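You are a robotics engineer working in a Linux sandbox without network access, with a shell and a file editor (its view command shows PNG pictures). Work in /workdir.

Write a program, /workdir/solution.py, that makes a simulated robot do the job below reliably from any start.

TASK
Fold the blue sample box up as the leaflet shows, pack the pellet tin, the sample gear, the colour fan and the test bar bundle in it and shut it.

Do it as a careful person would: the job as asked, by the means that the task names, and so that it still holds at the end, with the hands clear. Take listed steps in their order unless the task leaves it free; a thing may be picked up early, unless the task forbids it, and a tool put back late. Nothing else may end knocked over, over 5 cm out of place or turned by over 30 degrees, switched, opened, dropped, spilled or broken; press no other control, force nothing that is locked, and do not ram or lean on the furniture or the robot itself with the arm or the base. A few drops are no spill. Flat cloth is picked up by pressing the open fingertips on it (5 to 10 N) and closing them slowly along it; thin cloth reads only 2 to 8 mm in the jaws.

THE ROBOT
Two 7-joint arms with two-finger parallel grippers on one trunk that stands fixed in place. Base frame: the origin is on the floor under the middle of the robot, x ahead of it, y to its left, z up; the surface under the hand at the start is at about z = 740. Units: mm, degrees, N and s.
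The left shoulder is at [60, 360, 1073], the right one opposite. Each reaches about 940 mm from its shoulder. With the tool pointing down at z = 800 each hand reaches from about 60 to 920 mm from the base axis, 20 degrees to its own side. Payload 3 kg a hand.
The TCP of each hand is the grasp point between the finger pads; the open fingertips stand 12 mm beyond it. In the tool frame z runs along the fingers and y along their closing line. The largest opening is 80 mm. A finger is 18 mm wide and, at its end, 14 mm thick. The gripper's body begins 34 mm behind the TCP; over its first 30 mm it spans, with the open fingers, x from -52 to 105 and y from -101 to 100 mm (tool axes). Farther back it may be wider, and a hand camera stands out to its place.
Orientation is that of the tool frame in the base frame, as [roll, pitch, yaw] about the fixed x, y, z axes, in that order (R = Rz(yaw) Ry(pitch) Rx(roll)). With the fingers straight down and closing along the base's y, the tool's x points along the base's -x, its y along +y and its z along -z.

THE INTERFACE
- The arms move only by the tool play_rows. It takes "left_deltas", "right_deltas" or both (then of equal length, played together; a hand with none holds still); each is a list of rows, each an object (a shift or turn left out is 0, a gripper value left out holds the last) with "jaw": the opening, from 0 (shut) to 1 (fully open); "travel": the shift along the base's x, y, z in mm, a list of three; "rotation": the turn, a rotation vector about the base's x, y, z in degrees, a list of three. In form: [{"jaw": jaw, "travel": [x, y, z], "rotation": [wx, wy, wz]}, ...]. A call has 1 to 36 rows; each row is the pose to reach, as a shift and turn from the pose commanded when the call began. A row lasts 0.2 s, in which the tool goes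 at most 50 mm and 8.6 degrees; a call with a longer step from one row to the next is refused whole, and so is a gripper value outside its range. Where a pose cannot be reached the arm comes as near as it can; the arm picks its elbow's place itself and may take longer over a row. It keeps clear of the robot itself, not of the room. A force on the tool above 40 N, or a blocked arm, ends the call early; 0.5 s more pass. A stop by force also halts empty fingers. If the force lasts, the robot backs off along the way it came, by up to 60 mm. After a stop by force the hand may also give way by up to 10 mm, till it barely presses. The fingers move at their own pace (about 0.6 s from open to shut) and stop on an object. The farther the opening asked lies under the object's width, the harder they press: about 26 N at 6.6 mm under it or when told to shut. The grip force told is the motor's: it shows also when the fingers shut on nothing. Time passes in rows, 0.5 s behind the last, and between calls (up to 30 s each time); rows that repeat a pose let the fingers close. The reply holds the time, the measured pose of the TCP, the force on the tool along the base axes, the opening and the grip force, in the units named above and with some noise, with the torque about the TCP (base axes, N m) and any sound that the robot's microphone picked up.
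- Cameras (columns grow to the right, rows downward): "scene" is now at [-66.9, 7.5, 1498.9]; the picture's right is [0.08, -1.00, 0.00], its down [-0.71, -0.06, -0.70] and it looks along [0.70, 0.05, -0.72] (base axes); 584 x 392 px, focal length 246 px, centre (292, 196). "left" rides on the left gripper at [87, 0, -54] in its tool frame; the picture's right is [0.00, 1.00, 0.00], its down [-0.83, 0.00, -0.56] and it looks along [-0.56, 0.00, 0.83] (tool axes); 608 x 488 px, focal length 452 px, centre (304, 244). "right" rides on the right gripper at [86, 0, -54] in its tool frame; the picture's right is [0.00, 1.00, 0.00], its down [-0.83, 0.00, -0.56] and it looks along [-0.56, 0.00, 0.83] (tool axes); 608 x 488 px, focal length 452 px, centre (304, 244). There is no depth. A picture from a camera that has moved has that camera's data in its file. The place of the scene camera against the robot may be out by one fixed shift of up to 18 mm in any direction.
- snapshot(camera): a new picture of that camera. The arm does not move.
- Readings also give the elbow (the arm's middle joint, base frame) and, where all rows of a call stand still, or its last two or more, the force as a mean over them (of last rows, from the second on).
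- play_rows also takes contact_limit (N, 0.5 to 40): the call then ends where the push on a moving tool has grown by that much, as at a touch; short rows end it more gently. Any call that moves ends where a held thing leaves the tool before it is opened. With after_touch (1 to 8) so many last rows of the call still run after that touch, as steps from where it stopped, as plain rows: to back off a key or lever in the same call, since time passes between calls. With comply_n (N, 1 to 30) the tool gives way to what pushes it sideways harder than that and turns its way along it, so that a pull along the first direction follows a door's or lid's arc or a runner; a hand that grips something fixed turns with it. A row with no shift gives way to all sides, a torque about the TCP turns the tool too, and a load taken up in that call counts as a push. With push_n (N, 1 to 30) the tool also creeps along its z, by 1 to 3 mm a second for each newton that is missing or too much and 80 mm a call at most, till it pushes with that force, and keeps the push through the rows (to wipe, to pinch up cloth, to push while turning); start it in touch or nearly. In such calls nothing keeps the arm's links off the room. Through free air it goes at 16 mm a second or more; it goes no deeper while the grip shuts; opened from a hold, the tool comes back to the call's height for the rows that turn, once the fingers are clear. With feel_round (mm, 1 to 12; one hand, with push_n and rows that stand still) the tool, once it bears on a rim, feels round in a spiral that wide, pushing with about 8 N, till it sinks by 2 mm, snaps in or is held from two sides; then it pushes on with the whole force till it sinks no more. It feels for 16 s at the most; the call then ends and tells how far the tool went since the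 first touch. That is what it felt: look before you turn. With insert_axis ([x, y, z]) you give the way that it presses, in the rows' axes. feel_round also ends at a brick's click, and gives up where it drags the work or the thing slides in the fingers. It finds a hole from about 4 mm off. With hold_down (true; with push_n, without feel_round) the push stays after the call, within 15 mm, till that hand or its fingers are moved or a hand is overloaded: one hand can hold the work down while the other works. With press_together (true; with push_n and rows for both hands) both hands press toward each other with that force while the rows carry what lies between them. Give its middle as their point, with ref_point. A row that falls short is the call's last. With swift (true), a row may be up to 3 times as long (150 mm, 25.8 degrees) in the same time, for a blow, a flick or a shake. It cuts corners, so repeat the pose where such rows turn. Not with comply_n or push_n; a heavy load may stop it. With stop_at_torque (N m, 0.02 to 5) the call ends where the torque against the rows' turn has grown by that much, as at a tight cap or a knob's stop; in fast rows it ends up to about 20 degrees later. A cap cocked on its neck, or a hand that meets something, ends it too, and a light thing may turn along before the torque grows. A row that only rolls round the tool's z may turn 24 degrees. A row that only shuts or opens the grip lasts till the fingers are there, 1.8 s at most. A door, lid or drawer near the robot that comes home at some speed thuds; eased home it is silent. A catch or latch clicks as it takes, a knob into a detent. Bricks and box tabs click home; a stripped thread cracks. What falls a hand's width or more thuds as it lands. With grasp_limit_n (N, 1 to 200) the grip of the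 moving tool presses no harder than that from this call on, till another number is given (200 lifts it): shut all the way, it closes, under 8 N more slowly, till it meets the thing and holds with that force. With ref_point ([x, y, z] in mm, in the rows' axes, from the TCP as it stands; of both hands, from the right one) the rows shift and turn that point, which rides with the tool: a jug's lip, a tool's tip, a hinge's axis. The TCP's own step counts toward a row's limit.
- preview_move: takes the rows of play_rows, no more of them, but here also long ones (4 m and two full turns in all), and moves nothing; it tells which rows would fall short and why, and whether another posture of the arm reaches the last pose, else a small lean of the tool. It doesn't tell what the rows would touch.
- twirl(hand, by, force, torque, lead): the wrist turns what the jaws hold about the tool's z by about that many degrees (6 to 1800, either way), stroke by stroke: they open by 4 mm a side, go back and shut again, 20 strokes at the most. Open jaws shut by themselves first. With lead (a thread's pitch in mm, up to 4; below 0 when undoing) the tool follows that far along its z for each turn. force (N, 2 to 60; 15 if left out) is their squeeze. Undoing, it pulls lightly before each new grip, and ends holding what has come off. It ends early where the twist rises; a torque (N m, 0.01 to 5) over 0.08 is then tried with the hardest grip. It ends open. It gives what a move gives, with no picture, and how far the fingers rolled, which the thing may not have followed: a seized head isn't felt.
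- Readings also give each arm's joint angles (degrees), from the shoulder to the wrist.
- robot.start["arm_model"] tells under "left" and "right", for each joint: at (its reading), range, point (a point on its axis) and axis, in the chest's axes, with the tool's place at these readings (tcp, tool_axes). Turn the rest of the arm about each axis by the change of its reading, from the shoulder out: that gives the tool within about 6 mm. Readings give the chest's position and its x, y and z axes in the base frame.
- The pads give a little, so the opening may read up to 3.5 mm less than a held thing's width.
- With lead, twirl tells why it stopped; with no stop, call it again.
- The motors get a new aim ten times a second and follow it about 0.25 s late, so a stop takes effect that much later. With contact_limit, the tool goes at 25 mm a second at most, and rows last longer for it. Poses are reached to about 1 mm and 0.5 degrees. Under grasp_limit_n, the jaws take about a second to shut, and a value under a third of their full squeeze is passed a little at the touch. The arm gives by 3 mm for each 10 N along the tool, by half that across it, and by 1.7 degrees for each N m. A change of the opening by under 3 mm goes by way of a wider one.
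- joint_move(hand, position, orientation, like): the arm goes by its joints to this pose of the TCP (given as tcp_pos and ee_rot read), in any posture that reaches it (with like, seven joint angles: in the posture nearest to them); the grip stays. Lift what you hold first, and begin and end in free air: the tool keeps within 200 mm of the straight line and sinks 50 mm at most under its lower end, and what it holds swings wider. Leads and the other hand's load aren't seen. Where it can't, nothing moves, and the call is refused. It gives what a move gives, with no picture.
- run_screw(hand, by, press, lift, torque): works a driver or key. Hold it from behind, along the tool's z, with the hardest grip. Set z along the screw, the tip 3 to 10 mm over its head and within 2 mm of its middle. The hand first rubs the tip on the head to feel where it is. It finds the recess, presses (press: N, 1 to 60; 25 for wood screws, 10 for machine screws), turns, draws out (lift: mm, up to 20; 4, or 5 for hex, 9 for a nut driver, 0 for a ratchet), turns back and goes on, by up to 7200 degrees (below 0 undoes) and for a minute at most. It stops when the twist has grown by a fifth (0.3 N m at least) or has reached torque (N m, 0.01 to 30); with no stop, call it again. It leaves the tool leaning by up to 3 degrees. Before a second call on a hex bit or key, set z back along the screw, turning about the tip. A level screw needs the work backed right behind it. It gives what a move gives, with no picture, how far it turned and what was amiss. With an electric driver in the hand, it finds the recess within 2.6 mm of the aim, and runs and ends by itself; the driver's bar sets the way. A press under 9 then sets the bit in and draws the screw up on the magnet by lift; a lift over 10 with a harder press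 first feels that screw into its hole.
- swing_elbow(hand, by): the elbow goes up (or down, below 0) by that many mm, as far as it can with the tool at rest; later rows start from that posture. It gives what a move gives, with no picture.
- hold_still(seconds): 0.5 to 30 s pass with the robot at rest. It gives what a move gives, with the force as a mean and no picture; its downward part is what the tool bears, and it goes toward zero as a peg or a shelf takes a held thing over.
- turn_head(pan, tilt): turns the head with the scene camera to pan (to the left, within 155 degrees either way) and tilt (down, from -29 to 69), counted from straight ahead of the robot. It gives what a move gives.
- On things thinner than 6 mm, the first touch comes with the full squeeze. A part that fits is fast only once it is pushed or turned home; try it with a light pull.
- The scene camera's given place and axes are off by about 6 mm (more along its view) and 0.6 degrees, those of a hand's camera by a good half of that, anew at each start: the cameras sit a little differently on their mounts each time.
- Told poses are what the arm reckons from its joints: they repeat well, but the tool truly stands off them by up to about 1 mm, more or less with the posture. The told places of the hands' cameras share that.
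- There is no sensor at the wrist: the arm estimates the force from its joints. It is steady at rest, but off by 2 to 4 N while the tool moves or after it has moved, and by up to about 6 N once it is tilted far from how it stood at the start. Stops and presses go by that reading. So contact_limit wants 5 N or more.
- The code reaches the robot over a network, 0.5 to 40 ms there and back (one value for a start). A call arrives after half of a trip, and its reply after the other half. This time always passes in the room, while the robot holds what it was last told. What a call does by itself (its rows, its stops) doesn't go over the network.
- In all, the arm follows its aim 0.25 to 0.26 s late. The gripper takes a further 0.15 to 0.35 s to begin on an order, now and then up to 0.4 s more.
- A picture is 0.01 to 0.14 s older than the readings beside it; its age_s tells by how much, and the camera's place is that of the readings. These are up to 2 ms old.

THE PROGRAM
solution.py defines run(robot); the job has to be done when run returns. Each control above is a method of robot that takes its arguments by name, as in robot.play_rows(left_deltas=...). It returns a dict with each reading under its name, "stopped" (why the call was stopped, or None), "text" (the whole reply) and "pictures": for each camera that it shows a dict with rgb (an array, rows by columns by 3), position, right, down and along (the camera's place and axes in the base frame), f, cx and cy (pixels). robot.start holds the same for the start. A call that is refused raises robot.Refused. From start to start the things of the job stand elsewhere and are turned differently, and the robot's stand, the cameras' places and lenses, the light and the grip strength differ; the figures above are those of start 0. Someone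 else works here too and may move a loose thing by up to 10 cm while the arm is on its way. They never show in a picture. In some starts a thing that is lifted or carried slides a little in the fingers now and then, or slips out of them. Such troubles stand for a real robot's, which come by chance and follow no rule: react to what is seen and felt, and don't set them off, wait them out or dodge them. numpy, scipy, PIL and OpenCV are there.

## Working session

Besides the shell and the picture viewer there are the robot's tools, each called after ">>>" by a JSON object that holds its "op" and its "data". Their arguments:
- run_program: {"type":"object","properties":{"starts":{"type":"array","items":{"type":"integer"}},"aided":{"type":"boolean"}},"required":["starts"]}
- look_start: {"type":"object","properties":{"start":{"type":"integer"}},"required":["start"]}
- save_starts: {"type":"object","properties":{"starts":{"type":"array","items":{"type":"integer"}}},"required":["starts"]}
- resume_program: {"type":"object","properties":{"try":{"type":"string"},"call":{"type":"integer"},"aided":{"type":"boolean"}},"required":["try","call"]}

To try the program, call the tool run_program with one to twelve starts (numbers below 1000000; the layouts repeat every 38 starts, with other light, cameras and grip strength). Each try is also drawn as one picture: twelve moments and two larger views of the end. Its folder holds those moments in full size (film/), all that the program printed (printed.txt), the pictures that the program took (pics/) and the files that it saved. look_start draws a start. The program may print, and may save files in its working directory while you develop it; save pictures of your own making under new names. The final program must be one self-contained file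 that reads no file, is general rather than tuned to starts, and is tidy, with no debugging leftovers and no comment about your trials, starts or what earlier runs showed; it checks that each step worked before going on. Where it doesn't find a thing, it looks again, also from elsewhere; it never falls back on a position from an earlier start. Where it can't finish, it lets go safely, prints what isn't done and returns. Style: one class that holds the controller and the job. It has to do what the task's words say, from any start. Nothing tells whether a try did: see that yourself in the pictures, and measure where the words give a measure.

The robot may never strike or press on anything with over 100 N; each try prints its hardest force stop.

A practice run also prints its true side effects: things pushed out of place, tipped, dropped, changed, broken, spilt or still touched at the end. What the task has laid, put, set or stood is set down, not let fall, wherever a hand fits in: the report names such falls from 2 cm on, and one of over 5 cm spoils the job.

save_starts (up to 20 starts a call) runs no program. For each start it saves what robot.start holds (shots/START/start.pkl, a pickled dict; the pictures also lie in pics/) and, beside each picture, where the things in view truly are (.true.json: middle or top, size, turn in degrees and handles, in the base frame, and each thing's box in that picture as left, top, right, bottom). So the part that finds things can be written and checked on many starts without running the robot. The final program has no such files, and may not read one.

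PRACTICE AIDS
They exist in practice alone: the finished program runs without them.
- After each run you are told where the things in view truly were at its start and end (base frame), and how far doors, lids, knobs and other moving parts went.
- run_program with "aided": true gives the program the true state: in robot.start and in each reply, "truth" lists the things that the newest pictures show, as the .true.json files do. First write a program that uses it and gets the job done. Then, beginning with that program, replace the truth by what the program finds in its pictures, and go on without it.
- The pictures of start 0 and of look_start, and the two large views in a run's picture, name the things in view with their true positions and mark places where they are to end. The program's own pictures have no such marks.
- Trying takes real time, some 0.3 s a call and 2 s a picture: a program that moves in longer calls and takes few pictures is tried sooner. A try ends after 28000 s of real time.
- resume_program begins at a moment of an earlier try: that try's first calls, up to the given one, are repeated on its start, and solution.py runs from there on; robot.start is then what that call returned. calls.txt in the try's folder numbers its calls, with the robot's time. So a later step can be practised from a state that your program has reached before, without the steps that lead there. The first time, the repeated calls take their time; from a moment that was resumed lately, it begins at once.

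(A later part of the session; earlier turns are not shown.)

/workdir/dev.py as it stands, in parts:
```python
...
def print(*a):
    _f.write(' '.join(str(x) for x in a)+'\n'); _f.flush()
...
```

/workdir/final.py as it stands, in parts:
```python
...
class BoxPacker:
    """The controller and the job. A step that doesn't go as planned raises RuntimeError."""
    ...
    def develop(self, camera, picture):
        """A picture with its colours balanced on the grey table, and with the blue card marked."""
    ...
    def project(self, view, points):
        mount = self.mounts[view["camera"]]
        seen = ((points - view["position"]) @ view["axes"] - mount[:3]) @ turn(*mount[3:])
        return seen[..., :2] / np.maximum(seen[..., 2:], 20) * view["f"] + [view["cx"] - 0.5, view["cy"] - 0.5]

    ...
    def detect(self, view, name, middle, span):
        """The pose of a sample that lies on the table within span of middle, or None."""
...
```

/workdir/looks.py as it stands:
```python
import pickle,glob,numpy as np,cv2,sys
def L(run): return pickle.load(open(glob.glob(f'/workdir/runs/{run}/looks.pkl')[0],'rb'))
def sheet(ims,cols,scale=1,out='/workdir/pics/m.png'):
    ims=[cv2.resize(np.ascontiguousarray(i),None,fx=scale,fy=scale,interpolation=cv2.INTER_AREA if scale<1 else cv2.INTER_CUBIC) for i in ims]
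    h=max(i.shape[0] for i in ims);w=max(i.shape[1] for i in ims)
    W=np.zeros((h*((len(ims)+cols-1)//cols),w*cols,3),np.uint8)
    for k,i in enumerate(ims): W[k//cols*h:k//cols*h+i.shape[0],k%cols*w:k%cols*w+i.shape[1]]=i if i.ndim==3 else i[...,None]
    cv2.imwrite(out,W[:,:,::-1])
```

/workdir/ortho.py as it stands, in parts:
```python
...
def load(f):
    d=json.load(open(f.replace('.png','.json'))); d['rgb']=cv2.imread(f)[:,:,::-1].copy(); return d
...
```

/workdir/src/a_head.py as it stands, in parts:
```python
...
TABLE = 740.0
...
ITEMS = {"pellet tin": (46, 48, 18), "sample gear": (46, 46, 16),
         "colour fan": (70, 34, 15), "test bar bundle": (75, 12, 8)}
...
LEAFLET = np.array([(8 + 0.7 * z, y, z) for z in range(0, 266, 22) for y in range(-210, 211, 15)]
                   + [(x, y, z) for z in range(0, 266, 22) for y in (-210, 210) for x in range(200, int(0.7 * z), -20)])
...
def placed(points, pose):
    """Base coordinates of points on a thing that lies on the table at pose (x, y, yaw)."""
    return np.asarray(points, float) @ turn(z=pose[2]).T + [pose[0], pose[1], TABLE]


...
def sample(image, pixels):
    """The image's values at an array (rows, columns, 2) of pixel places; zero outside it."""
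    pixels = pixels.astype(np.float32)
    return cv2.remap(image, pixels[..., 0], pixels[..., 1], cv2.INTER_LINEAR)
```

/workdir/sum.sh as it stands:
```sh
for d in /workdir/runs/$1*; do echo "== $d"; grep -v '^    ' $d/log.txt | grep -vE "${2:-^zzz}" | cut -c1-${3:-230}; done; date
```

```bash
cd /workdir && ./sum.sh 061 'table|edge|joint_move|PICK|PUT' 200
```

```text
== /workdir/runs/061_start0
LOOK 72 111s 618.6,35.2,15.9 box -0.6,0.0,-0.0 q0.92
LOOK 84 133s 598.6,12.8,3.5 box -0.7,0.3,-0.1 q0.89
LOOK 104 185s near side near front ear near back ear 600.4,13.7,3.9 box -0.8,0.3,-0.1 q0.88 NS=96/92 NFE=-28/-28 NBE=-30/-31
LOOK 123 236s far side far front ear far back ear 599.6,15.8,4.3 box -0.8,0.3,-0.0 q0.80 NS=96/92 FS=95/91 NFE=-28/-28 FFE=-28/-28 NBE=-30/-31 FBE=-28/-28
LOOK 139 284s far front ear near front ear 599.6,16.0,4.4 box -0.8,0.1,-0.1 q0.71 NS=90/86 FS=89/85 NFE=86/92 FFE=87/92 NBE=-30/-31 FBE=-27/-28
LOOK 156 332s far back ear near back ear 599.4,15.8,4.4 box -0.8,0.2,-0.0 q0.76 NS=89/86 FS=89/85 NFE=82/92 FFE=83/92 NBE=88/92 FBE=87/94
  !!handgap 5
  !!handgap 4
  !!handgap 1
  !!handgap 4
  !!handgap 8
LOOK 193 397s front wall 599.6,15.4,4.1 box -0.6,-0.3,0.0 q0.94 NS=94/90 FS=94/90 NFE=87/90 FFE=87/90 NBE=86/92 FBE=84/94 FW=87/90 WT=83/70 IW=97/107
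  !!handgap 7
LOOK 217 444s near wing 601.3,2.1,4.2 box -0.8,13.1,-0.1 q0.47 NS=94/90 FS=94/90 NFE=87/89 FFE=86/89 NBE=86/92 FBE=84/94 FW=72/51 WT=83/54 IW=97/63 NW=101/96
LOOK 237 492s far wing 602.4,5.3,4.5 box -2.8,11.1,0.1 q0.60 NS=91/90 FS=96/90 NFE=85/89 FFE=88/89 NBE=86/92 FBE=84/94 FW=63/51 WT=81/54 IW=97/63 NW=97/96 FWi=103/96
LOOK 257 531s flap 601.4,4.9,4.5 box -1.7,12.1,0.0 q0.58 NS=93/90 FS=95/90 NFE=86/89 FFE=87/89 NBE=86/92 FBE=84/94 FW=63/51 WT=82/54 IW=98/63 FL=18/0 NW=99/96 FWi=102/96
LOOK 271 562s flap 600.5,5.1,4.8 box -0.5,11.9,-0.2 q0.57 NS=94/90 FS=93/90 NFE=87/89 FFE=86/89 NBE=86/92 FBE=84/94 FW=63/51 WT=82/54 IW=98/63 FL=20/0 NW=101/96 FWi=99/96
LOOK 285 593s flap 600.7,6.0,4.6 box -0.5,11.2,0.0 q0.56 NS=94/90 FS=94/90 NFE=86/89 FFE=87/89 NBE=86/92 FBE=84/94 FW=63/51 WT=85/54 IW=98/63 FL=27/0 NW=101/96 FWi=100/96
LOOK 299 624s flap 600.9,5.5,4.7 box -0.7,11.7,-0.0 q0.52 NS=94/90 FS=94/90 NFE=86/89 FFE=86/89 NBE=86/92 FBE=84/94 FW=64/51 WT=89/54 IW=99/63 FL=14/0 NW=101/96 FWi=100/96
Stopped: folding the flap didn't work. Not done: folding the flap, folding the back wall, packing the pellet tin, packing the sample gear, packing the colour fan, packing the test bar bundle, shutting
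== /workdir/runs/061_start12
Interrupted: the test bar bundle wasn't where it had been seen
LOOK 25 38s 558.1,19.6,6.8 box 0.4,0.4,0.1 q0.90
Interrupted: the test bar bundle wasn't where it had been seen
LOOK 41 60s 558.2,19.5,6.8 box 0.3,0.5,0.1 q0.89
Interrupted: the test bar bundle wasn't where it had been seen
LOOK 56 82s 558.0,19.8,6.8 box 0.4,0.2,0.1 q0.87
Interrupted: the test bar bundle wasn't where it had been seen
LOOK 72 104s 558.2,19.7,6.8 box 0.2,0.3,0.1 q0.89
LOOK 82 122s 552.5,12.8,3.4 box 0.2,1.0,0.1 q0.87
Interrupted: the test bar bundle wasn't where it had been seen
LOOK 97 143s 552.6,13.1,3.4 box 0.0,0.8,0.1 q0.88
Interrupted: the test bar bundle wasn't where it had been seen
LOOK 113 165s 552.5,13.2,3.4 box 0.2,0.7,0.1 q0.88
Interrupted: the test bar bundle wasn't where it had been seen
LOOK 128 187s 552.7,13.0,3.4 box -0.1,0.9,0.1 q0.88
Interrupted: the test bar bundle wasn't where it had been seen
LOOK 144 209s 552.5,12.9,3.4 box 0.2,0.9,0.1 q0.89
LOOK 164 262s near side near front ear near back ear 553.5,14.0,3.5 box 0.2,0.9,0.1 q0.85 NS=96/92 NFE=-29/-29 NBE=-31/-31
Interrupted: the test bar bundle wasn't where it had been seen
LOOK 179 283s 553.6,13.9,3.6 box 0.1,1.0,0.0 q0.85 NS=96/92 NFE=-28/-29 NBE=-31/-31
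Interrupted: the test bar bundle wasn't where it had been seen
LOOK 195 306s 553.6,13.7,3.6 box 0.2,1.2,0.1 q0.87 NS=96/92 NFE=-28/-29 NBE=-31/-31
Interrupted: the test bar bundle wasn't where it had been seen
LOOK 210 327s 553.7,13.8,3.6 box 0.0,1.1,0.0 q0.86 NS=96/92 NFE=-29/-29 NBE=-30/-31
Interrupted: the test bar bundle wasn't where it had been seen
LOOK 226 349s 553.8,13.7,3.6 box -0.1,1.2,0.0 q0.87 NS=96/92 NFE=-28/-29 NBE=-30/-31
LOOK 245 399s far side far front ear far back ear 552.1,15.3,4.1 box -0.1,0.7,0.0 q0.79 NS=96/92 FS=95/91 NFE=-28/-29 FFE=-29/-28 NBE=-31/-31 FBE=-29/-28
Interrupted: the test bar bundle wasn't where it had been seen
LOOK 274 445s 552.1,15.4,4.1 box -0.1,0.6,0.0 q0.78 NS=96/92 FS=95/91 NFE=-28/-29 FFE=-28/-28 NBE=-32/-31 FBE=-29/-28
Interrupted: the test bar bundle wasn't where it had been seen
LOOK 289 466s 552.1,15.3,4.1 box -0.1,0.6,0.0 q0.79 NS=96/92 FS=95/91 NFE=-29/-29 FFE=-29/-28 NBE=-32/-31 FBE=-29/-28
Interrupted: the test bar bundle wasn't where it had been seen
LOOK 305 489s 552.1,15.0,4.1 box -0.1,0.9,0.0 q0.80 NS=96/92 FS=95/91 NFE=-29/-29 FFE=-29/-28 NBE=-31/-31 FBE=-29/-28
Interrupted: the test bar bundle wasn't where it had been seen
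LOOK 321 511s 552.0,15.2,4.1 box 0.0,0.7,0.0 q0.79 NS=96/92 FS=95/91 NFE=-29/-29 FFE=-29/-28 NBE=-32/-31 FBE=-29/-28
LOOK 337 558s far front ear near front ear 552.0,15.1,4.1 box -0.0,0.8,0.1 q0.69 NS=91/87 FS=88/85 NFE=91/93 FFE=92/92 NBE=-31/-31 FBE=-28/-28
Interrupted: the test bar bundle wasn't where it had been seen
LOOK 352 580s 552.0,15.0,4.2 box -0.0,0.9,0.0 q0.70 NS=91/87 FS=88/85 NFE=87/93 FFE=88/92 NBE=-31/-31 FBE=-29/-28
Interrupted: the test bar bundle wasn't where it had been seen
LOOK 367 601s 552.0,15.2,4.2 box -0.1,0.7,0.0 q0.69 NS=91/87 FS=88/85 NFE=84/93 FFE=84/92 NBE=-31/-31 FBE=-29/-28
Interrupted: the test bar bundle wasn't where it had been seen
LOOK 383 624s 551.9,15.2,4.1 box 0.1,0.7,0.1 q0.70 NS=91/87 FS=89/85 NFE=86/93 FFE=92/92 NBE=-31/-31 FBE=-29/-28
Interrupted: the test bar bundle wasn't where it had been seen
LOOK 398 645s 552.1,15.3,4.2 box -0.1,0.6,0.0 q0.71 NS=91/87 FS=88/85 NFE=88/93 FFE=94/92 NBE=-32/-31 FBE=-29/-28
LOOK 415 694s far back ear near back ear 552.2,15.0,4.2 box 0.1,0.9,0.1 q0.78 NS=89/85 FS=89/86 NFE=90/93 FFE=95/91 NBE=88/93 FBE=93/94
Interrupted: the test bar bundle wasn't where it had been seen
LOOK 431 717s 552.0,15.2,4.2 box 0.2,0.7,0.1 q0.78 NS=89/85 FS=89/86 NFE=86/93 FFE=92/91 NBE=87/93 FBE=93/94
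Interrupted: the test bar bundle wasn't where it had been seen
LOOK 446 739s 552.0,15.2,4.1 box 0.3,0.7,0.1 q0.79 NS=89/85 FS=89/86 NFE=84/93 FFE=88/91 NBE=85/93 FBE=95/94
Interrupted: the test bar bundle wasn't where it had been seen
LOOK 462 761s 552.2,15.0,4.2 box 0.1,0.9,0.1 q0.76 NS=89/85 FS=89/86 NFE=81/93 FFE=85/91 NBE=81/93 FBE=96/94
Interrupted: the test bar bundle wasn't where it had been seen
LOOK 477 782s 552.2,15.0,4.2 box 0.1,0.9,0.1 q0.77 NS=89/85 FS=89/86 NFE=80/93 FFE=83/91 NBE=78/93 FBE=94/94
  !!handgap 5
  !!handgap 2
  !!handgap 0
  !!handgap 3
  !!handgap 6
  > 504 heard: click, click
  > 504 stopped in row 6 (right hand): the held thing left the tool; the commanded pose is now the measured one
LOOK 511 843s front wall 552.8,15.0,4.0 box -0.1,0.1,0.1 q0.88 NS=94/90 FS=94/90 NFE=88/90 FFE=87/90 NBE=74/93 FBE=92/94 FW=87/90 WT=83/81 IW=97/98
Interrupted: the test bar bundle wasn't where it had been seen
LOOK 527 866s 552.7,15.0,3.9 box 0.1,0.1,0.1 q0.87 NS=94/90 FS=94/90 NFE=87/90 FFE=87/90 NBE=72/93 FBE=93/94 FW=87/90 WT=84/81 IW=97/98
Interrupted: the test bar bundle wasn't where it had been seen
LOOK 542 887s 552.7,15.0,3.9 box 0.0,0.0,0.1 q0.87 NS=94/90 FS=94/90 NFE=87/90 FFE=87/90 NBE=68/93 FBE=94/94 FW=87/90 WT=86/81 IW=97/98
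Interrupted: the test bar bundle wasn't where it had been seen
LOOK 558 910s 552.6,15.0,3.9 box 0.2,0.0,0.1 q0.88 NS=94/90 FS=94/90 NFE=88/90 FFE=87/90 NBE=65/93 FBE=94/94 FW=87/90 WT=87/81 IW=97/98
Interrupted: the test bar bundle wasn't where it had been seen
LOOK 573 931s 552.5,14.9,3.9 box 0.3,0.1,0.1 q0.89 NS=94/90 FS=94/90 NFE=87/90 FFE=88/90 NBE=62/93 FBE=94/94 FW=87/90 WT=88/81 IW=97/98
  !!handgap 7
LOOK 593 977s near wing 553.1,15.6,3.9 box 0.1,0.3,0.1 q0.93 NS=94/90 FS=94/90 NFE=87/90 FFE=87/90 NBE=60/93 FBE=94/94 FW=86/90 WT=90/81 IW=97/98 NW=101/96
Interrupted: the test bar bundle wasn't where it had been seen
LOOK 608 999s 553.3,15.3,3.9 box -0.1,0.6,0.1 q0.93 NS=94/90 FS=94/90 NFE=87/90 FFE=88/90 NBE=59/93 FBE=95/94 FW=87/90 WT=90/81 IW=97/98 NW=101/96
Interrupted: the test bar bundle wasn't where it had been seen
LOOK 624 1021s 553.2,15.2,3.9 box 0.0,0.7,0.1 q0.92 NS=94/90 FS=94/90 NFE=87/90 FFE=87/90 NBE=57/93 FBE=95/94 FW=87/90 WT=91/81 IW=97/98 NW=101/96
Interrupted: the test bar bundle wasn't where it had been seen
LOOK 639 1042s 553.3,15.4,3.9 box -0.1,0.6,0.0 q0.93 NS=94/90 FS=94/90 NFE=87/90 FFE=87/90 NBE=56/93 FBE=95/94 FW=87/90 WT=92/81 IW=97/98 NW=101/96
Interrupted: the test bar bundle wasn't where it had been seen
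LOOK 656 1066s 553.1,15.3,3.9 box 0.0,0.6,0.0 q0.93 NS=94/90 FS=94/90 NFE=88/90 FFE=87/90 NBE=54/93 FBE=95/94 FW=87/90 WT=93/81 IW=96/98 NW=101/96
LOOK 675 1110s far wing 553.4,16.0,4.5 box -0.1,0.0,0.0 q0.91 NS=94/90 FS=94/90 NFE=87/90 FFE=87/90 NBE=52/93 FBE=97/94 FW=87/90 WT=93/81 IW=95/98 NW=101/96 FWi=100/95
Interrupted: the test bar bundle wasn't where it had been seen
LOOK 690 1132s 553.3,16.3,4.6 box 0.0,-0.2,0.0 q0.90 NS=94/90 FS=94/90 NFE=87/90 FFE=87/90 NBE=50/93 FBE=103/94 FW=87/90 WT=94/81 IW=95/98 NW=101/96 FWi=100/95
Interrupted: the test bar bundle wasn't where it had been seen
LOOK 706 1154s 553.5,16.2,4.5 box -0.1,-0.1,0.1 q0.92 NS=94/90 FS=94/90 NFE=87/90 FFE=88/90 NBE=47/93 FBE=104/94 FW=87/90 WT=94/81 IW=94/98 NW=101/96 FWi=100/95
Interrupted: the test bar bundle wasn't where it had been seen
LOOK 721 1176s 553.5,16.3,4.5 box -0.2,-0.2,0.1 q0.91 NS=94/90 FS=94/90 NFE=87/90 FFE=87/90 NBE=46/93 FBE=102/94 FW=86/90 WT=95/81 IW=94/98 NW=101/96 FWi=100/95
Interrupted: the test bar bundle wasn't where it had been seen
LOOK 737 1198s 553.3,16.3,4.5 box -0.1,-0.3,0.1 q0.90 NS=94/90 FS=94/90 NFE=87/90 FFE=87/90 NBE=44/93 FBE=104/94 FW=87/90 WT=95/81 IW=94/98 NW=101/96 FWi=100/95
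LOOK 757 1237s flap 553.7,15.5,4.5 box 0.1,0.3,0.1 q0.91 NS=93/90 FS=94/90 NFE=87/90 FFE=87/90 NBE=42/93 FBE=104/94 FW=86/90 WT=95/81 IW=94/98 FL=64/60 NW=101/96 FWi=100/95
Interrupted: the test bar bundle wasn't where it had been seen
LOOK 772 1258s 553.7,15.4,4.5 box 0.2,0.5,0.1 q0.92 NS=94/90 FS=94/90 NFE=87/90 FFE=87/90 NBE=40/93 FBE=104/94 FW=87/90 WT=96/81 IW=93/98 FL=64/60 NW=101/96 FWi=100/95
Interrupted: the test bar bundle wasn't where it had been seen
LOOK 788 1281s 553.9,15.7,4.5 box -0.1,0.2,0.1 q0.90 NS=94/90 FS=94/90 NFE=87/90 FFE=87/90 NBE=39/93 FBE=104/94 FW=86/90 WT=97/81 IW=92/98 FL=65/60 NW=101/96 FWi=100/95
Interrupted: the test bar bundle wasn't where it had been seen
LOOK 803 1302s 553.7,15.6,4.4 box 0.2,0.3,0.1 q0.91 NS=94/90 FS=94/90 NFE=87/90 FFE=87/90 NBE=37/93 FBE=102/94 FW=86/90 WT=97/81 IW=91/98 FL=64/60 NW=101/96 FWi=100/95
Interrupted: the test bar bundle wasn't where it had been seen
LOOK 819 1324s 553.8,15.8,4.5 box 0.0,0.1,0.1 q0.92 NS=94/90 FS=94/90 NFE=87/90 FFE=87/90 NBE=36/93 FBE=102/94 FW=86/90 WT=97/81 IW=92/98 FL=64/60 NW=101/96 FWi=100/95
LOOK 836 1368s back wall 556.5,13.9,3.1 box -0.1,0.1,0.1 q0.77 NS=92/89 FS=94/90 NFE=86/90 FFE=87/90 NBE=36/93 FBE=102/94 FW=86/90 WT=98/81 IW=91/98 BW=39/40 FL=60/59 NW=101/96 FWi=102/95
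LOOK 853 1400s 554.3,13.6,3.1 box -0.3,0.4,0.0 q0.91 NS=92/89 FS=94/90 NFE=86/90 FFE=87/90 NBE=32/93 FBE=102/94 FW=86/90 WT=99/81 IW=90/98 BW=39/39 FL=60/59 NW=101/96 FWi=100/95
Interrupted: the sample gear wasn't where it had been seen
LOOK 869 1423s 554.2,13.5,3.1 box -0.2,0.4,0.1 q0.76 NS=92/89 FS=94/90 NFE=86/90 FFE=87/90 NBE=27/93 FBE=102/94 FW=87/90 WT=99/81 IW=90/98 BW=39/39 FL=60/59 NW=101/96 FWi=101/95
Interrupted: the sample gear wasn't where it had been seen
LOOK 885 1447s 554.3,13.8,3.1 box -0.3,0.2,0.0 q0.89 NS=92/89 FS=94/90 NFE=86/90 FFE=87/90 NBE=28/93 FBE=102/94 FW=87/90 WT=100/81 IW=89/98 BW=39/39 FL=60/59 NW=101/96 FWi=100/95
Interrupted: the sample gear wasn't where it had been seen
LOOK 902 1473s 554.0,13.6,3.0 box 0.0,0.4,0.1 q0.83 NS=92/89 FS=94/90 NFE=86/90 FFE=87/90 NBE=29/93 FBE=102/94 FW=86/90 WT=101/81 IW=88/98 BW=39/39 FL=61/59 NW=101/96 FWi=101/95
Interrupted: the sample gear wasn't where it had been seen
LOOK 918 1497s 554.3,13.5,3.1 box -0.3,0.5,0.0 q0.84 NS=92/89 FS=94/90 NFE=86/90 FFE=87/90 NBE=29/93 FBE=102/94 FW=87/90 WT=101/81 IW=87/98 BW=39/39 FL=60/59 NW=101/96 FWi=101/95
Stopped: packing the sample gear didn't work. Not done: packing the sample gear, packing the colour fan, packing the test bar bundle, shutting the lid.
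== /workdir/runs/061_start16
LOOK 53 85s 502.7,162.2,-6.5 box -0.0,-0.1,0.1 q0.93
LOOK 64 108s 489.4,21.1,-2.0 box 0.3,-0.0,0.1 q0.92
LOOK 74 126s 476.4,13.2,3.0 box 0.2,-0.1,0.1 q0.86
LOOK 93 177s near side near front ear near back ear 478.2,13.1,3.2 box 0.1,-0.0,0.0 q0.87 NS=96/92 NFE=-29/-28 NBE=-32/-32
LOOK 112 227s far side far front ear far back ear 477.2,13.8,3.8 box 0.2,0.2,0.1 q0.80 NS=96/92 FS=96/92 NFE=-29/-28 FFE=-32/-31 NBE=-32/-32 FBE=-30/-30
LOOK 129 277s far front ear near front ear 477.1,13.9,3.7 box 0.2,0.1,0.1 q0.73 NS=90/86 FS=89/85 NFE=87/93 FFE=86/93 NBE=-31/-32 FBE=-30/-30
LOOK 145 325s far back ear near back ear 477.2,13.6,3.7 box 0.1,0.4,0.1 q0.79 NS=90/86 FS=89/86 NFE=84/93 FFE=83/93 NBE=89/93 FBE=89/93
  !!handgap 5
  !!handgap 3
  !!handgap 0
  !!handgap 3
  !!handgap 8
  > 168 stopped in row 3 (left hand): the force on the tool passed its limit at 40 N (the readings are from after the stop); the commanded pose is now the measured one
Interrupted: stopped in row 3 (left hand): the force on the tool passed its limit at 40 N (the readings are from after the stop); the commanded pose is now the measured one
  !!handgap 7
  > 169 heard: thud
LOOK 176 377s front wall 467.0,-64.9,11.0 box 0.1,0.8,0.1 q0.73 NS=94/90 FS=94/90 NFE=84/90 FFE=83/90 NBE=90/92 FBE=98/93 FW=72/90 WT=61/70 IW=41/106
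LOOK 206 426s 466.8,-64.4,11.0 box 0.3,0.3,0.1 q0.84 NS=94/90 FS=94/90 NFE=87/90 FFE=87/90 NBE=87/92 FBE=97/93 FW=86/90 WT=60/70 IW=31/106
  !!handgap 4
  !!handgap 3
  !!handgap 0
  !!handgap 3
  !!handgap 7
  > 223 heard: click, click
  > 223 stopped in row 6 (right hand): the held thing left the tool; the commanded pose is now the measured one
LOOK 231 469s front wall 467.4,-63.9,10.8 box 0.3,-0.2,0.1 q0.85 NS=94/90 FS=94/90 NFE=87/90 FFE=87/90 NBE=87/92 FBE=97/93 FW=87/90 WT=84/82 IW=97/97
  !!handgap 8
LOOK 251 517s near wing 468.0,-63.5,10.8 box 0.3,-0.5,0.0 q0.83 NS=94/90 FS=94/90 NFE=88/90 FFE=87/90 NBE=95/92 FBE=95/93 FW=87/90 WT=85/82 IW=97/97 NW=101/97
LOOK 271 563s far wing 468.5,-61.9,11.4 box -0.1,-0.1,0.1 q0.82 NS=94/90 FS=94/90 NFE=87/90 FFE=87/90 NBE=101/92 FBE=100/93 FW=87/90 WT=86/82 IW=97/97 NW=101/97 FWi=102/98
LOOK 293 605s flap 468.7,-62.6,11.3 box 0.3,-0.5,-0.0 q0.87 NS=94/90 FS=94/90 NFE=87/90 FFE=87/90 NBE=107/92 FBE=103/93 FW=87/90 WT=88/82 IW=97/97 FL=65/61 NW=102/97 FWi=102/98
LOOK 311 651s back wall 469.6,-62.4,11.3 box 0.2,-0.6,0.1 q0.71 NS=93/89 FS=94/90 NFE=87/90 FFE=87/90 NBE=107/92 FBE=103/93 FW=87/90 WT=90/82 IW=97/97 BW=40/40 FL=60/58 NW=103/97 FWi=103/98
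LOOK 328 682s 467.1,-62.7,11.1 box 0.1,-1.2,0.1 q0.71 NS=93/89 FS=94/90 NFE=87/90 FFE=87/90 NBE=107/92 FBE=103/92 FW=86/90 WT=91/82 IW=97/97 BW=40/39 FL=61/58 NW=103/97 FWi=102/98
Interrupted: the sample gear wasn't where it had been seen
LOOK 342 702s 467.3,-62.7,11.1 box -0.1,-1.3,0.1 q0.76 NS=92/89 FS=94/90 NFE=86/90 FFE=87/90 NBE=107/92 FBE=103/92 FW=86/90 WT=93/82 IW=97/97 BW=40/39 FL=62/58 NW=102/97 FWi=102/98
LOOK 359 732s 465.1,-63.9,10.6 box -0.1,-1.1,0.0 q0.75 NS=92/89 FS=94/90 NFE=87/90 FFE=87/90 NBE=107/92 FBE=103/92 FW=87/90 WT=93/82 IW=96/97 BW=39/39 FL=61/58 NW=102/97 FWi=101/98
  > 369 stopped in row 21 (left hand): the force on the tool passed its limit at 46 N (the readings are from after the stop); the commanded pose is now the measured one
Interrupted: stopped in row 21 (left hand): the force on the tool passed its limit at 46 N (the readings are from after the stop); the commanded pose is now the measured one
  > 370 stopped in row 1 (left hand): the force on the tool changed by as much as was asked; the commanded pose now lies on the row's line, as far along as the tool got
LOOK 377 774s 469.8,-60.3,7.8 box 0.1,-0.7,0.0 q0.77 NS=93/89 FS=93/89 NFE=86/90 FFE=86/90 NBE=107/92 FBE=103/92 FW=87/90 WT=94/82 IW=95/97 BW=33/34 FL=59/58 NW=102/97 FWi=103/98
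Interrupted: the colour fan wasn't where it had been seen
LOOK 391 796s 469.9,-60.3,7.8 box 0.0,-0.7,-0.0 q0.79 NS=92/89 FS=93/89 NFE=86/90 FFE=86/90 NBE=107/92 FBE=103/92 FW=87/90 WT=94/82 IW=95/97 BW=33/34 FL=60/58 NW=102/97 FWi=102/98
LOOK 411 840s 462.0,-61.9,9.1 box 0.3,-0.2,-0.0 q0.77 NS=93/89 FS=92/89 NFE=87/90 FFE=86/90 NBE=107/92 FBE=103/92 FW=87/90 WT=95/82 IW=94/97 BW=33/34 FL=61/58 NW=102/97 FWi=102/98
LOOK 438 913s lid 461.9,-61.8,9.4  q0.80 NS=93/90 FS=94/90 NFE=87/90 FFE=87/90 NBE=107/90 FBE=103/89 FW=87/90 WT=96/83 IW=93/96 BW=88/88 LID=90/93 FL=86/87 NW=102/97 FWi=104/134
The box is folded, packed and shut.
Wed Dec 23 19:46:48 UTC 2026
```

```bash
cd /workdir
awk '/LOOK 156/{f=1} /LOOK 193/{f=0} f' runs/061_start0/log.txt | grep -v handgap| cut -c1-150 | tail -n 19; echo; awk '/LOOK 145/{f=1} /LOOK 176/{f=0} f' runs/061_start16/log.txt | grep -v handgap| cut -c1-150 | tail -n 9; echo;  awk '/LOOK 477/{f=1} /LOOK 511/{f=0} f' runs/061_start12/log.txt | grep -v handgap| cut -c1-150 | tail -n 10
```

```text
    172 366s r[49.4,-70.2,50.1]F[1,1,2]g43 box -0.4,1.1,0.1 WT=77
    173 367s r[49.3,-67.8,46.9]F[0,-2,3]g47 box -0.4,1.1,0.1 NS=88 FS=88 FW=89 WT=83 IW=8
    174 368s r[49.6,-68.0,42.5]F[-1,-1,3]g42 box -0.4,1.1,0.1 FS=90 WT=94 IW=10
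    175 369s r[49.6,-69.2,38.2]F[-0,-2,6]g38 box -0.4,1.1,0.1 NS=90 NFE=90 FFE=91 WT=98 IW=19
    176 372s r[49.4,-70.1,23.0]F[0,1,2]g36 box -0.3,1.1,0.2 IW=42
    177 374s r[49.7,-74.0,14.7]F[-0,0,3]g30 box -0.4,1.0,0.3 IW=56
    178 376s r[49.6,-75.5,14.2]F[-0,2,1]g27 box -0.3,0.3,0.1 IW=60
    179 378s r[48.5,-82.7,16.2]F[-1,3,1]g13 box -0.5,-0.9,-0.5 WT=72 IW=101
    180 379s r[49.6,-80.8,14.2]F[-0,-2,-0]g19 box 0.2,-0.7,-0.2 WT=78 IW=91
    181 380s r[48.8,-82.7,15.1]F[-1,3,-2]g13 box -0.3,-0.8,-0.4 WT=70 IW=105
    182 382s r[49.9,-81.8,14.3]F[-1,-2,0]g18 box -0.3,-0.8,-0.4 WT=75 IW=95
    183 384s r[49.3,-82.7,15.3]F[-0,2,-2]g12 box -0.3,-0.8,-0.4 WT=70 IW=107
    184 385s r[50.6,-82.1,14.6]F[2,-3,1]g16 box -0.3,-0.8,-0.4
    185 387s r[50.2,-83.2,10.4]F[-2,-4,9]g11 box -0.3,-0.6,-0.3
    186 388s r[49.8,-83.4,18.7]F[-1,-2,0]g24 box -0.3,-0.6,-0.3
    187 389s r[49.5,-84.3,80.4]F[-1,-1,1]g24 box -0.3,-0.6,-0.3
    188 390s l[-19.1,45.9,9.2]F[-3,1,6]g0 box -0.3,-0.6,-0.3
    189 396s l[-0.2,290.1,229.4]F[-1,1,0]g80 r[-0.3,-150.1,229.6]F[0,-1,2]g80 box -0.4,-0.7,-0.3
   joint_move left [-0.6, 1.9, 6.6, 130.5, -0.3, 47.6, -79.1] [-0.6, 1.9, 6.6, 130.5, -0.3, 47.6, -79.0]

    165 366s r[50.1,-70.0,22.7]F[1,3,-1]g34 box 0.2,1.3,0.4 NFE=90 IW=44
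    166 368s r[49.6,-72.7,14.1]F[-1,3,2]g30 box 0.2,1.3,0.4 IW=56
    167 369s r[49.7,-74.7,13.4]F[-1,4,1]g27 box 0.1,1.3,0.4 IW=61
  > 168 stopped in row 3 (left hand): the force on the tool passed its limit at 40 N (the readings are from after the stop); the commanded pose is now
    168 370s r[48.5,-77.7,16.0]F[2,3,3]g15 box -0.6,3.2,-0.2 WT=75 IW=95
Interrupted: stopped in row 3 (left hand): the force on the tool passed its limit at 40 N (the readings are from after the stop); the commanded pose i
  > 169 heard: thud
    169 376s l[-0.5,289.6,227.8]F[0,-1,1]g80 r[-0.5,-150.2,228.6]F[1,1,-2]g80 box -15.3,-76.9,7.4 WT=70 IW=106
   joint_move right [13.6, -4.6, 14.1, 138.5, 1.2, 45.2, -67.1] [4.3, -4.8, 23.4, 138.5, 2.4, 45.2, -67.9]

    500 828s r[49.3,-73.4,14.1]F[1,3,0]g27 box 0.8,1.9,0.3 IW=62
    501 829s r[48.8,-80.3,15.9]F[-0,6,0]g12 box 0.6,0.8,0.1 WT=70 IW=107
    502 830s r[50.0,-80.0,13.9]F[0,1,0]g16 box 0.6,0.8,0.1
    503 832s r[49.1,-81.3,14.4]F[1,4,-0]g10 box 0.3,0.2,-0.1 IW=110
  > 504 heard: click, click
  > 504 stopped in row 6 (right hand): the held thing left the tool; the commanded pose is now the measured one
    505 835s r[51.1,-82.2,9.9]F[-2,-4,12]g9 box 0.9,0.2,-0.1 WT=82 IW=99
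    506 836s r[49.3,-80.7,18.1]F[1,0,-0]g24 box 0.9,0.2,-0.1
    507 837s r[49.2,-81.6,80.0]F[1,1,-1]g24 box 0.9,0.2,-0.1
    508 843s l[0.0,290.3,227.7]F[-2,-1,-0]g80 r[-0.6,-149.9,230.2]F[2,0,0]g80 box 0.5,0.1,-0.1
```

```bash
cd /workdir && cat off.py | head -40; grep -E "SURVEY" runs/061_*/log.txt | cut -c1-260; ls runs/061_start12/*.pkl | head -8 | xargs -n1 basename | tr '\n' ' '; ls runs/061_start12/shot8[5-6]*.pkl runs/061_start16/shot3[2-9]*.pkl| xargs -n1 basename | tr '\n' ' '; grep -E "PICK|PUT" runs/061_start1[26]/log.txt | cut -c10-150
```

```text
from looks import *
import time
np.set_printoptions(precision=2,suppress=True,linewidth=200)
exec(open('/workdir/src/a_head.py').read()+'class V:\n'+''.join(open(f).read() for f in sorted(glob.glob('/workdir/src/[de]_*.py'))))
def new():
    s=V(); s.white={c:np.ones(3) for c in CAMERAS}; s.mounts={c:np.zeros(6) for c in CAMERAS}; s.angles=dict.fromkeys(PANELS,0.); return s
PIV={'left side':(-91.5,0),'right side':(91.5,0),'front wall':(0,-86.5),'back wall':(0,86.5)}
def tpose(T):
    b=T['blue sample box']; A=[(0,0)];B=[b['centre'][:2]]
    for k,p in PIV.items():
        if k in T: A.append(p);B.append(T[k]['pivot'][:2])
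    a=np.radians(b['yaw']);ev=np.array([-np.sin(a),np.cos(a)])
    for k in('lid','lid flap','inner wall','wall top'):
        if k in T:
            for w in('pivot','centre'): B.append(T[k][w][:2]);A.append((0,(np.array(B[-1])-B[0])@ev))
    if len(A)<3: return np.r_[B[0],b['yaw']]
    A=np.array(A,float);B=np.array(B);a0=A-A.mean(0);b0=B-B.mean(0)
    yaw=np.degrees(np.arctan2((a0[:,0]*b0[:,1]-a0[:,1]*b0[:,0]).sum(),(a0*b0).sum()))
    return np.r_[B.mean(0)-turn(z=yaw)[:2,:2]@A.mean(0),yaw]
def views(s,x): return [s.develop(c,p) for c,p in x['pics'].items()]
def draw(s,v,reach=3):
    im=np.clip(v['rgb']*1.2,0,255).astype(np.uint8)
    F=shape(s.angles)
    for f in F.values(): cv2.polylines(im,[np.int32(16*s.project(v,placed(f[0],s.pose)))],True,(255,255,0),1,cv2.LINE_AA,4)
    w,n,o,q=s.rim(v,reach); p=w@s.project(v,placed(np.concatenate([f.reshape(-1,3) for f in F.values()]),s.pose))
    for a in p+n*(o-(p*n).sum(1))[:,None]: cv2.circle(im,tuple(np.int32(16*a)),24,(255,0,0),-1,cv2.LINE_AA,4)
    return im
runs/061_start0/log.txt:SURVEY 618.9,35.2,15.9 box -0.8,0.1,-0.0 q0.82 table 482,-601,1182,708 leaflet 864,119,11 work 597,10,3  tin(590,-271,56) gear(726,-230,0)  fan(641,440,40) ndle(754,361,-41) -0.4,0.5,-0.7,0.3,-0.2,-0.3 -0.2,0.5,-0.2,0.0,0.1,0.2 -2.3,3.1
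runs/061_start12/log.txt:SURVEY 558.1,19.6,6.9 box 0.4,0.4,0.0 q0.82 table 433,-550,1133,753 leaflet 807,149,-4 work 552,10,3  tin(603,-330,73) gear(857,-207,0)  fan(734,463,64) ndle(495,428,-65) -0.2,0.6,-4.3,0.0,0.0,-0.1 -2.0,1.6,3.3,0.2,0.0,0.0 -1.6,1.6,5.5
runs/061_start16/log.txt:SURVEY 502.9,162.1,-6.5 box -0.2,-0.1,0.1 q0.74 table 330,-501,1030,805 leaflet 718,204,-0 work 476,10,3  tin(439,-262,-37) gear(528,-122,0)  fan(694,519,-46) ndle(575,605,81) 1.1,-2.0,0.7,-0.3,-0.1,0.2 -1.3,2.6,-9.2,0.2,0.0,-0.0 -2.1,
shot005.pkl shot010.pkl shot013.pkl shot015.pkl shot020.pkl shot025.pkl shot028.pkl shot030.pkl shot853.pkl shot856.pkl shot858.pkl shot863.pkl shot869.pkl shot324.pkl shot328.pkl shot331.pkl shot336.pkl shot342.pkl shot345.pkl shot347.pkl shot355.pkl shot359.pkl shot362.pkl shot364.pkl shot377.pkl shot380.pkl shot385.pkl shot391.pkl shot394.pkl shot396.pkl start12/log.txt:PICK right g45.6 lean16 253 sample gear 287,-242 true 289,-244,8
start12/log.txt:PUT 258 sample gear 218,-276 true 219,-276,8
start12/log.txt:PICK right g46.2 lean0 844 pellet tin 28,-345 true 28,-346,10
start12/log.txt:PUT 849 pellet tin -39,31 true -39,29,12
start16/log.txt:PICK right g46.4 lean0 18 pellet tin -15,-429 true -16,-430,10
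start16/log.txt:PUT 23 pellet tin -27,-494 true -27,-494,9
start16/log.txt:PICK right g44.8 lean0 31 sample gear 57,-280 true 57,-280,8
start16/log.txt:PUT 36 sample gear 183,-422 true 183,-421,8
start16/log.txt:PICK left g33.1 lean0 44 colour fan 150,374 true 149,375,8
start16/log.txt:PUT 49 colour fan 183,436 true 181,436,8
start16/log.txt:PICK right g46.4 lean0 184 pellet tin -95,-247 true -96,-247,10
start16/log.txt:PUT 189 pellet tin -104,-294 true -105,-295,9
start16/log.txt:PICK right g46.0 lean0 197 sample gear 126,-241 true 126,-242,8
start16/log.txt:PUT 202 sample gear 238,-311 true 141,-293,8
start16/log.txt:PICK right g46.4 lean0 319 pellet tin -108,-295 true -109,-296,10
start16/log.txt:PUT 324 pellet tin -39,31 true -39,28,12
start16/log.txt:PICK right g46.0 lean0 350 sample gear 139,-297 true 139,-297,8
start16/log.txt:PUT 355 sample gear -39,-26 true -39,-27,11
start16/log.txt:PICK left g33.1 lean0 367 colour fan 382,578 true 381,580,8
start16/log.txt:PUT 369 colour fan 382,578 true 60,-17,63
start16/log.txt:PICK left g9.9 lean0 399 test bar bundle 194,647 true 191,643,8
start16/log.txt:PUT 405 test bar bundle 46,25 true 38,25,11
```

```bash
cd /workdir && cat > sh.py <<'E'
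# offline access to shots: s,V,x=ld('061_start12',15); show([...])
import pickle,sys,glob,importlib,final,numpy as np,cv2
from final import *
np.set_printoptions(precision=1,suppress=True,linewidth=200)
def ld(run,n):
    x=pickle.load(open(f'/workdir/runs/{run}/shot{n:03d}.pkl' if isinstance(n,int) else n,'rb'))
    s=BoxPacker.__new__(BoxPacker); s.__dict__.update(pickle.loads(x['state']))
    return s,[s.develop(c,p) for c,p in x['pics'].items()],x
def show(ims,cols=3,w=456,out='pics/m.png'):
    ims=[cv2.resize(np.uint8(np.clip(i,0,255)),(w,int(w*.8)),interpolation=cv2.INTER_AREA) for i in ims]
    ims+=[ims[0]*0]*(-len(ims)%cols)
    cv2.imwrite('/workdir/'+out,np.vstack([np.hstack(ims[i:i+cols]) for i in range(0,len(ims),cols)])[...,::-1])
if __name__=='__main__':
    I=[]
    for a in sys.argv[1:]:
        if 'start' in a: run=a
        else: I+=[p['rgb'] for p in ld(run,int(a))[2]['pics'].values()]
    show(I)
E
python sh.py 061_start12 13 15 858 061_start16 202 331 380
```

```text
(no output)
```

View /workdir/pics/m.png

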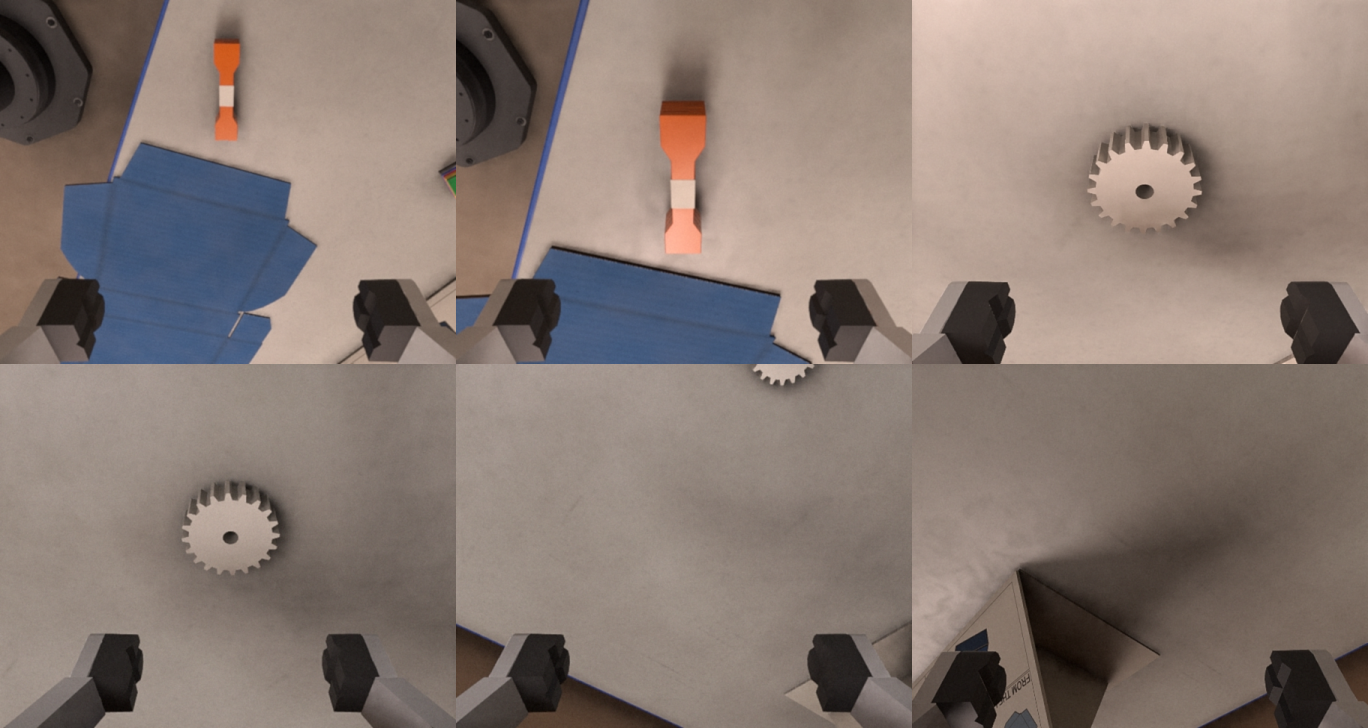

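```bash
cd /workdir && cat > t7.py <<'E'
from sh import *
I=[]
for run,n,name in(('061_start12',858,'sample gear'),('061_start16',202,'sample gear'),('061_start12',15,'test bar bundle')):
    s,V,x=ld(run,n); v=V[0]; c=np.array(x['truth'][name]['centre'])
    print(name,c,s.items[name],s.detect(v,name,s.items[name],150),s.white[v['camera']])
    steps=np.arange(-150,150,1.);g=np.stack(np.meshgrid(c[0]+steps,c[1]+steps,[TABLE+ITEMS[name][2]]),-1)[:,:,0]
    lf=cv2.convexHull(np.int32(s.project(v,placed(LEAFLET,s.leaflet))))
    top=sample(cv2.fillConvexPoly(v['rgb'].copy(),lf,0),s.project(v,g)); I.append(top)
    if 'gear' in name: print(top[150,128:173:2].min(1).round())
    else: print(v['rgb'][140:340:14,303].round().T)
show(I)
E
python t7.py
```

```text
sample gear [ 790. -244.  748.] [ 789.1 -243.9    0. ] None [1.1 1.  0.9]
[119. 186. 185. 183. 179. 179. 176. 175. 171.  40.  43.  47.  50. 166. 156. 153. 150. 145. 139. 137. 139. 143. 129.]
sample gear [ 661. -326.  748.] [ 660.9 -325.9 -139. ] [ 660.9 -326.9    0. ] [1.1 1.  0.9]
[ 77. 152. 171. 170. 169. 168. 173. 167. 166. 159.  55.  52.  52.  98. 156. 155. 154. 151. 149. 148. 146. 147. 102.]
test bar bundle [495. 426. 748.] [494.9 426.6 -65.9] None [1.1 1.  0.9]
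[[ 88. 134. 186. 192. 197. 204. 209. 212. 206. 205. 216. 228. 229. 229. 229.]
 [ 43.  66. 102. 110. 117. 127. 137. 147. 203. 201. 171. 174. 177. 179. 178.]
 [ 21.  31.  64.  73.  83.  98. 109. 121. 201. 199. 158. 157. 163. 164. 165.]]
```

View /workdir/pics/m.png

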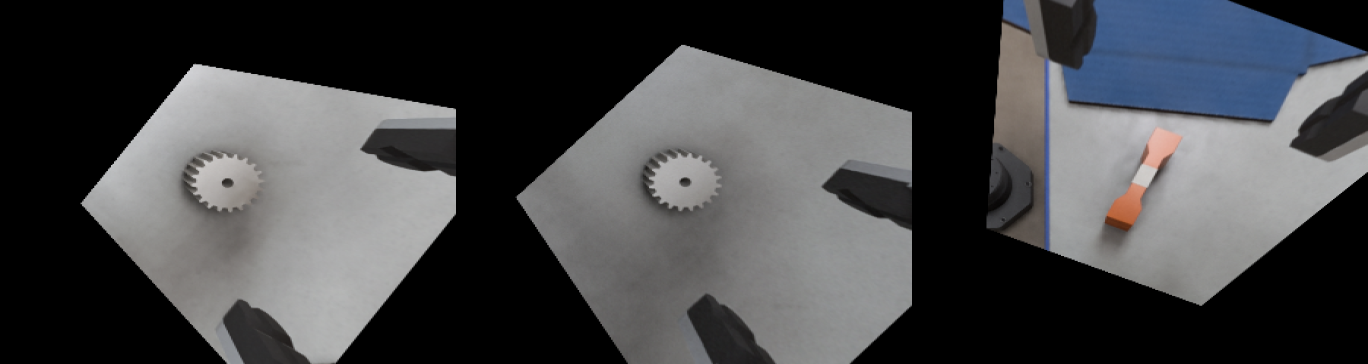

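```bash
cd /workdir && awk '/LOOK 359/{f=1} /LOOK 377/{f=0} f' runs/061_start16/log.txt | cut -c1-150 | tail -n 12;  awk '/LOOK 391/{f=1} f' runs/061_start16/log.txt | cut -c1-130 | tail -n +7; python sh.py 061_start16 411 438
```

```text
    367 748s l[382.5,577.8,3.9]F[0,-1,0]g33 box -0.3,-1.1,0.4
PICK left g33.1 lean0 367 colour fan 382,578 true 381,580,8
  > 369 stopped in row 21 (left hand): the force on the tool passed its limit at 46 N (the readings are from after the stop); the commanded pose is no
    369 760s l[59.4,-18.6,57.3]F[-0,-0,2]g33 box 4.3,2.2,-2.7 BW=34
PUT 369 colour fan 382,578 true 60,-17,63
Interrupted: stopped in row 21 (left hand): the force on the tool passed its limit at 46 N (the readings are from after the stop); the commanded pose 
  > 370 stopped in row 1 (left hand): the force on the tool changed by as much as was asked; the commanded pose now lies on the row's line, as far alo
    370 762s l[59.6,-18.3,42.6]F[-1,-0,1]g33 box 5.3,2.0,-2.7
    371 763s l[59.6,-18.3,42.6]F[0,-1,-0]g47 box 5.4,2.0,-2.8
    372 765s l[58.4,-17.6,122.5]F[-0,-1,-0]g47 box 5.4,2.0,-2.8
    373 772s l[-0.7,290.3,230.0]F[0,0,0]g80 r[-0.6,-150.1,230.0]F[1,2,-1]g80 box 5.4,2.0,-2.8
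   joint_move left [60.8, -28.9, -41.0, 155.6, -24.4, 49.4, -39.6] [0.3, -24.2, 22.1, 156.5, 12.7, 46.4, -67.8]
    399 811s l[193.4,646.7,3.1]F[-0,-1,0]g10 box 0.0,-0.7,-0.0
PICK left g9.9 lean0 399 test bar bundle 194,647 true 191,643,8
    401 826s l[33.4,24.3,20.9]F[-0,-1,0]g10 box -7.7,-0.8,1.3
    402 827s l[33.7,24.4,13.2]F[-1,-1,0]g10 box -7.7,-0.8,1.3
    403 828s l[33.8,24.4,13.2]F[-0,-2,0]g24 box -7.7,-0.8,1.3
    404 830s l[33.4,24.1,92.4]F[-0,-1,-1]g24 box -7.7,-0.8,1.3
PUT 405 test bar bundle 46,25 true 38,25,11
    406 836s l[-0.5,290.4,229.9]F[1,-2,1]g80 r[0.1,-149.8,230.3]F[0,1,-0]g80 box -7.7,-0.8,1.3
   joint_move left [70.7, -30.4, -52.1, 152.4, -30.8, 51.5, -39.0] [-1.3, -20.9, 21.8, 153.8, 10.3, 46.0, -70.2]
   joint_move right [3.7, -8.8, 15.6, 142.7, 3.6, 45.9, -81.5] [3.7, -8.8, 15.5, 142.7, 3.6, 45.9, -81.5]
LOOK 411 840s 462.0,-61.9,9.1 box 0.3,-0.2,-0.0 q0.77 NS=93/89 FS=92/89 NFE=87/90 FFE=86/90 NBE=107/92 FBE=103/92 FW=87/90 WT=95/8
    412 843s r[-0.3,-85.1,60.7]F[1,3,1]g80 box 0.2,-0.3,0.0
    413 845s r[0.1,-85.5,55.2]F[4,4,8]g80 box 0.2,-0.3,0.0
    414 846s r[0.1,-85.5,55.0]F[3,2,21]g80 box 0.2,-0.3,0.0
    415 848s l[0.8,368.8,86.8]F[0,-3,1]g0 box 0.3,-0.3,-0.0
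    416 854s l[0.2,73.8,160.2]F[-1,-2,1]g0 box 0.3,-0.2,-0.0 LID=9
    417 858s l[0.2,86.2,102.3]F[-0,-1,3]g80 box 0.4,-0.2,-0.1 BW=91 LID=19
    418 860s l[-0.4,67.4,72.3]F[0,-1,4]g80 box 0.4,-0.2,-0.1 LID=40
    419 861s r[-0.2,-86.6,54.7]F[3,1,-1]g80 box 0.4,-0.2,-0.1
    420 863s r[-0.3,-157.1,41.4]F[2,2,-2]g80 box 0.6,-2.1,0.2
    421 865s l[0.3,54.4,60.1]F[-0,-1,3]g80 box -0.2,-10.1,0.5 LID=66
    422 868s r[0.6,-91.9,40.4]F[2,-3,-2]g80 box -0.4,3.1,0.2 LID=71
    423 872s r[0.7,-107.4,85.8]F[3,2,-2]g80 box -0.5,2.9,0.2
    424 875s r[0.8,-80.0,65.8]F[2,-2,1]g80 box -0.1,2.9,0.4 FL=98
    425 876s l[0.3,52.9,55.0]F[1,1,3]g80 r[0.8,-81.5,57.4]F[2,-0,0]g80 box -0.1,2.8,0.5 LID=79 FL=96
    426 877s l[0.4,52.2,54.7]F[-1,2,7]g79 box -0.0,2.8,0.4 LID=81
    427 878s r[-0.5,-125.2,74.6]F[2,3,-2]g80 box 0.2,2.0,0.3
    428 879s l[1.3,50.4,56.2]F[-2,4,15]g79 box 1.1,0.6,0.2
    429 880s l[1.9,49.2,57.5]F[-2,7,22]g79 box 1.1,-0.2,0.3
    430 880s l[2.0,48.9,59.2]F[-2,10,31]g79 box 1.6,-0.5,0.3 NBE=98 FBE=98
    held 2,-1,6 1,4,-2 NFE=90 NBE=97 FBE=97 FW=90 WT=83 IW=97 BW=90 LID=92 FL=89 FWi=137
    432 899s l[0.5,64.2,94.7]F[-0,-2,0]g80 box 0.1,-0.2,0.2 NBE=90 FBE=89 BW=88 LID=93 FL=87
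    held 0,-1,0 0,4,-2 NFE=90 FFE=90 NBE=90 FBE=89 FW=90 WT=83 IW=96 BW=88 LID=93 FL=87
    434 910s l[0.5,289.3,230.3]F[-1,-0,0]g80 r[0.8,-150.3,230.4]F[-0,1,-0]g80 box 0.1,-0.2,0.1 FWi=134
   joint_move left [67.3, -31.0, -48.0, 154.4, -29.2, 51.3, -37.7] [1.9, -22.9, 19.7, 155.6, 10.6, 46.5, -68.0]
LOOK 438 913s lid 461.9,-61.8,9.4  q0.80 NS=93/90 FS=94/90 NFE=87/90 FFE=87/90 NBE=107/90 FBE=103/89 FW=87/90 WT=96/83 IW=93/96 BW
The box is folded, packed and shut.
    439 918s l[-2.7,427.7,478.3]F[1,-1,-0]g80 r[-120.2,-282.2,477.2]F[1,1,-3]g80 
```

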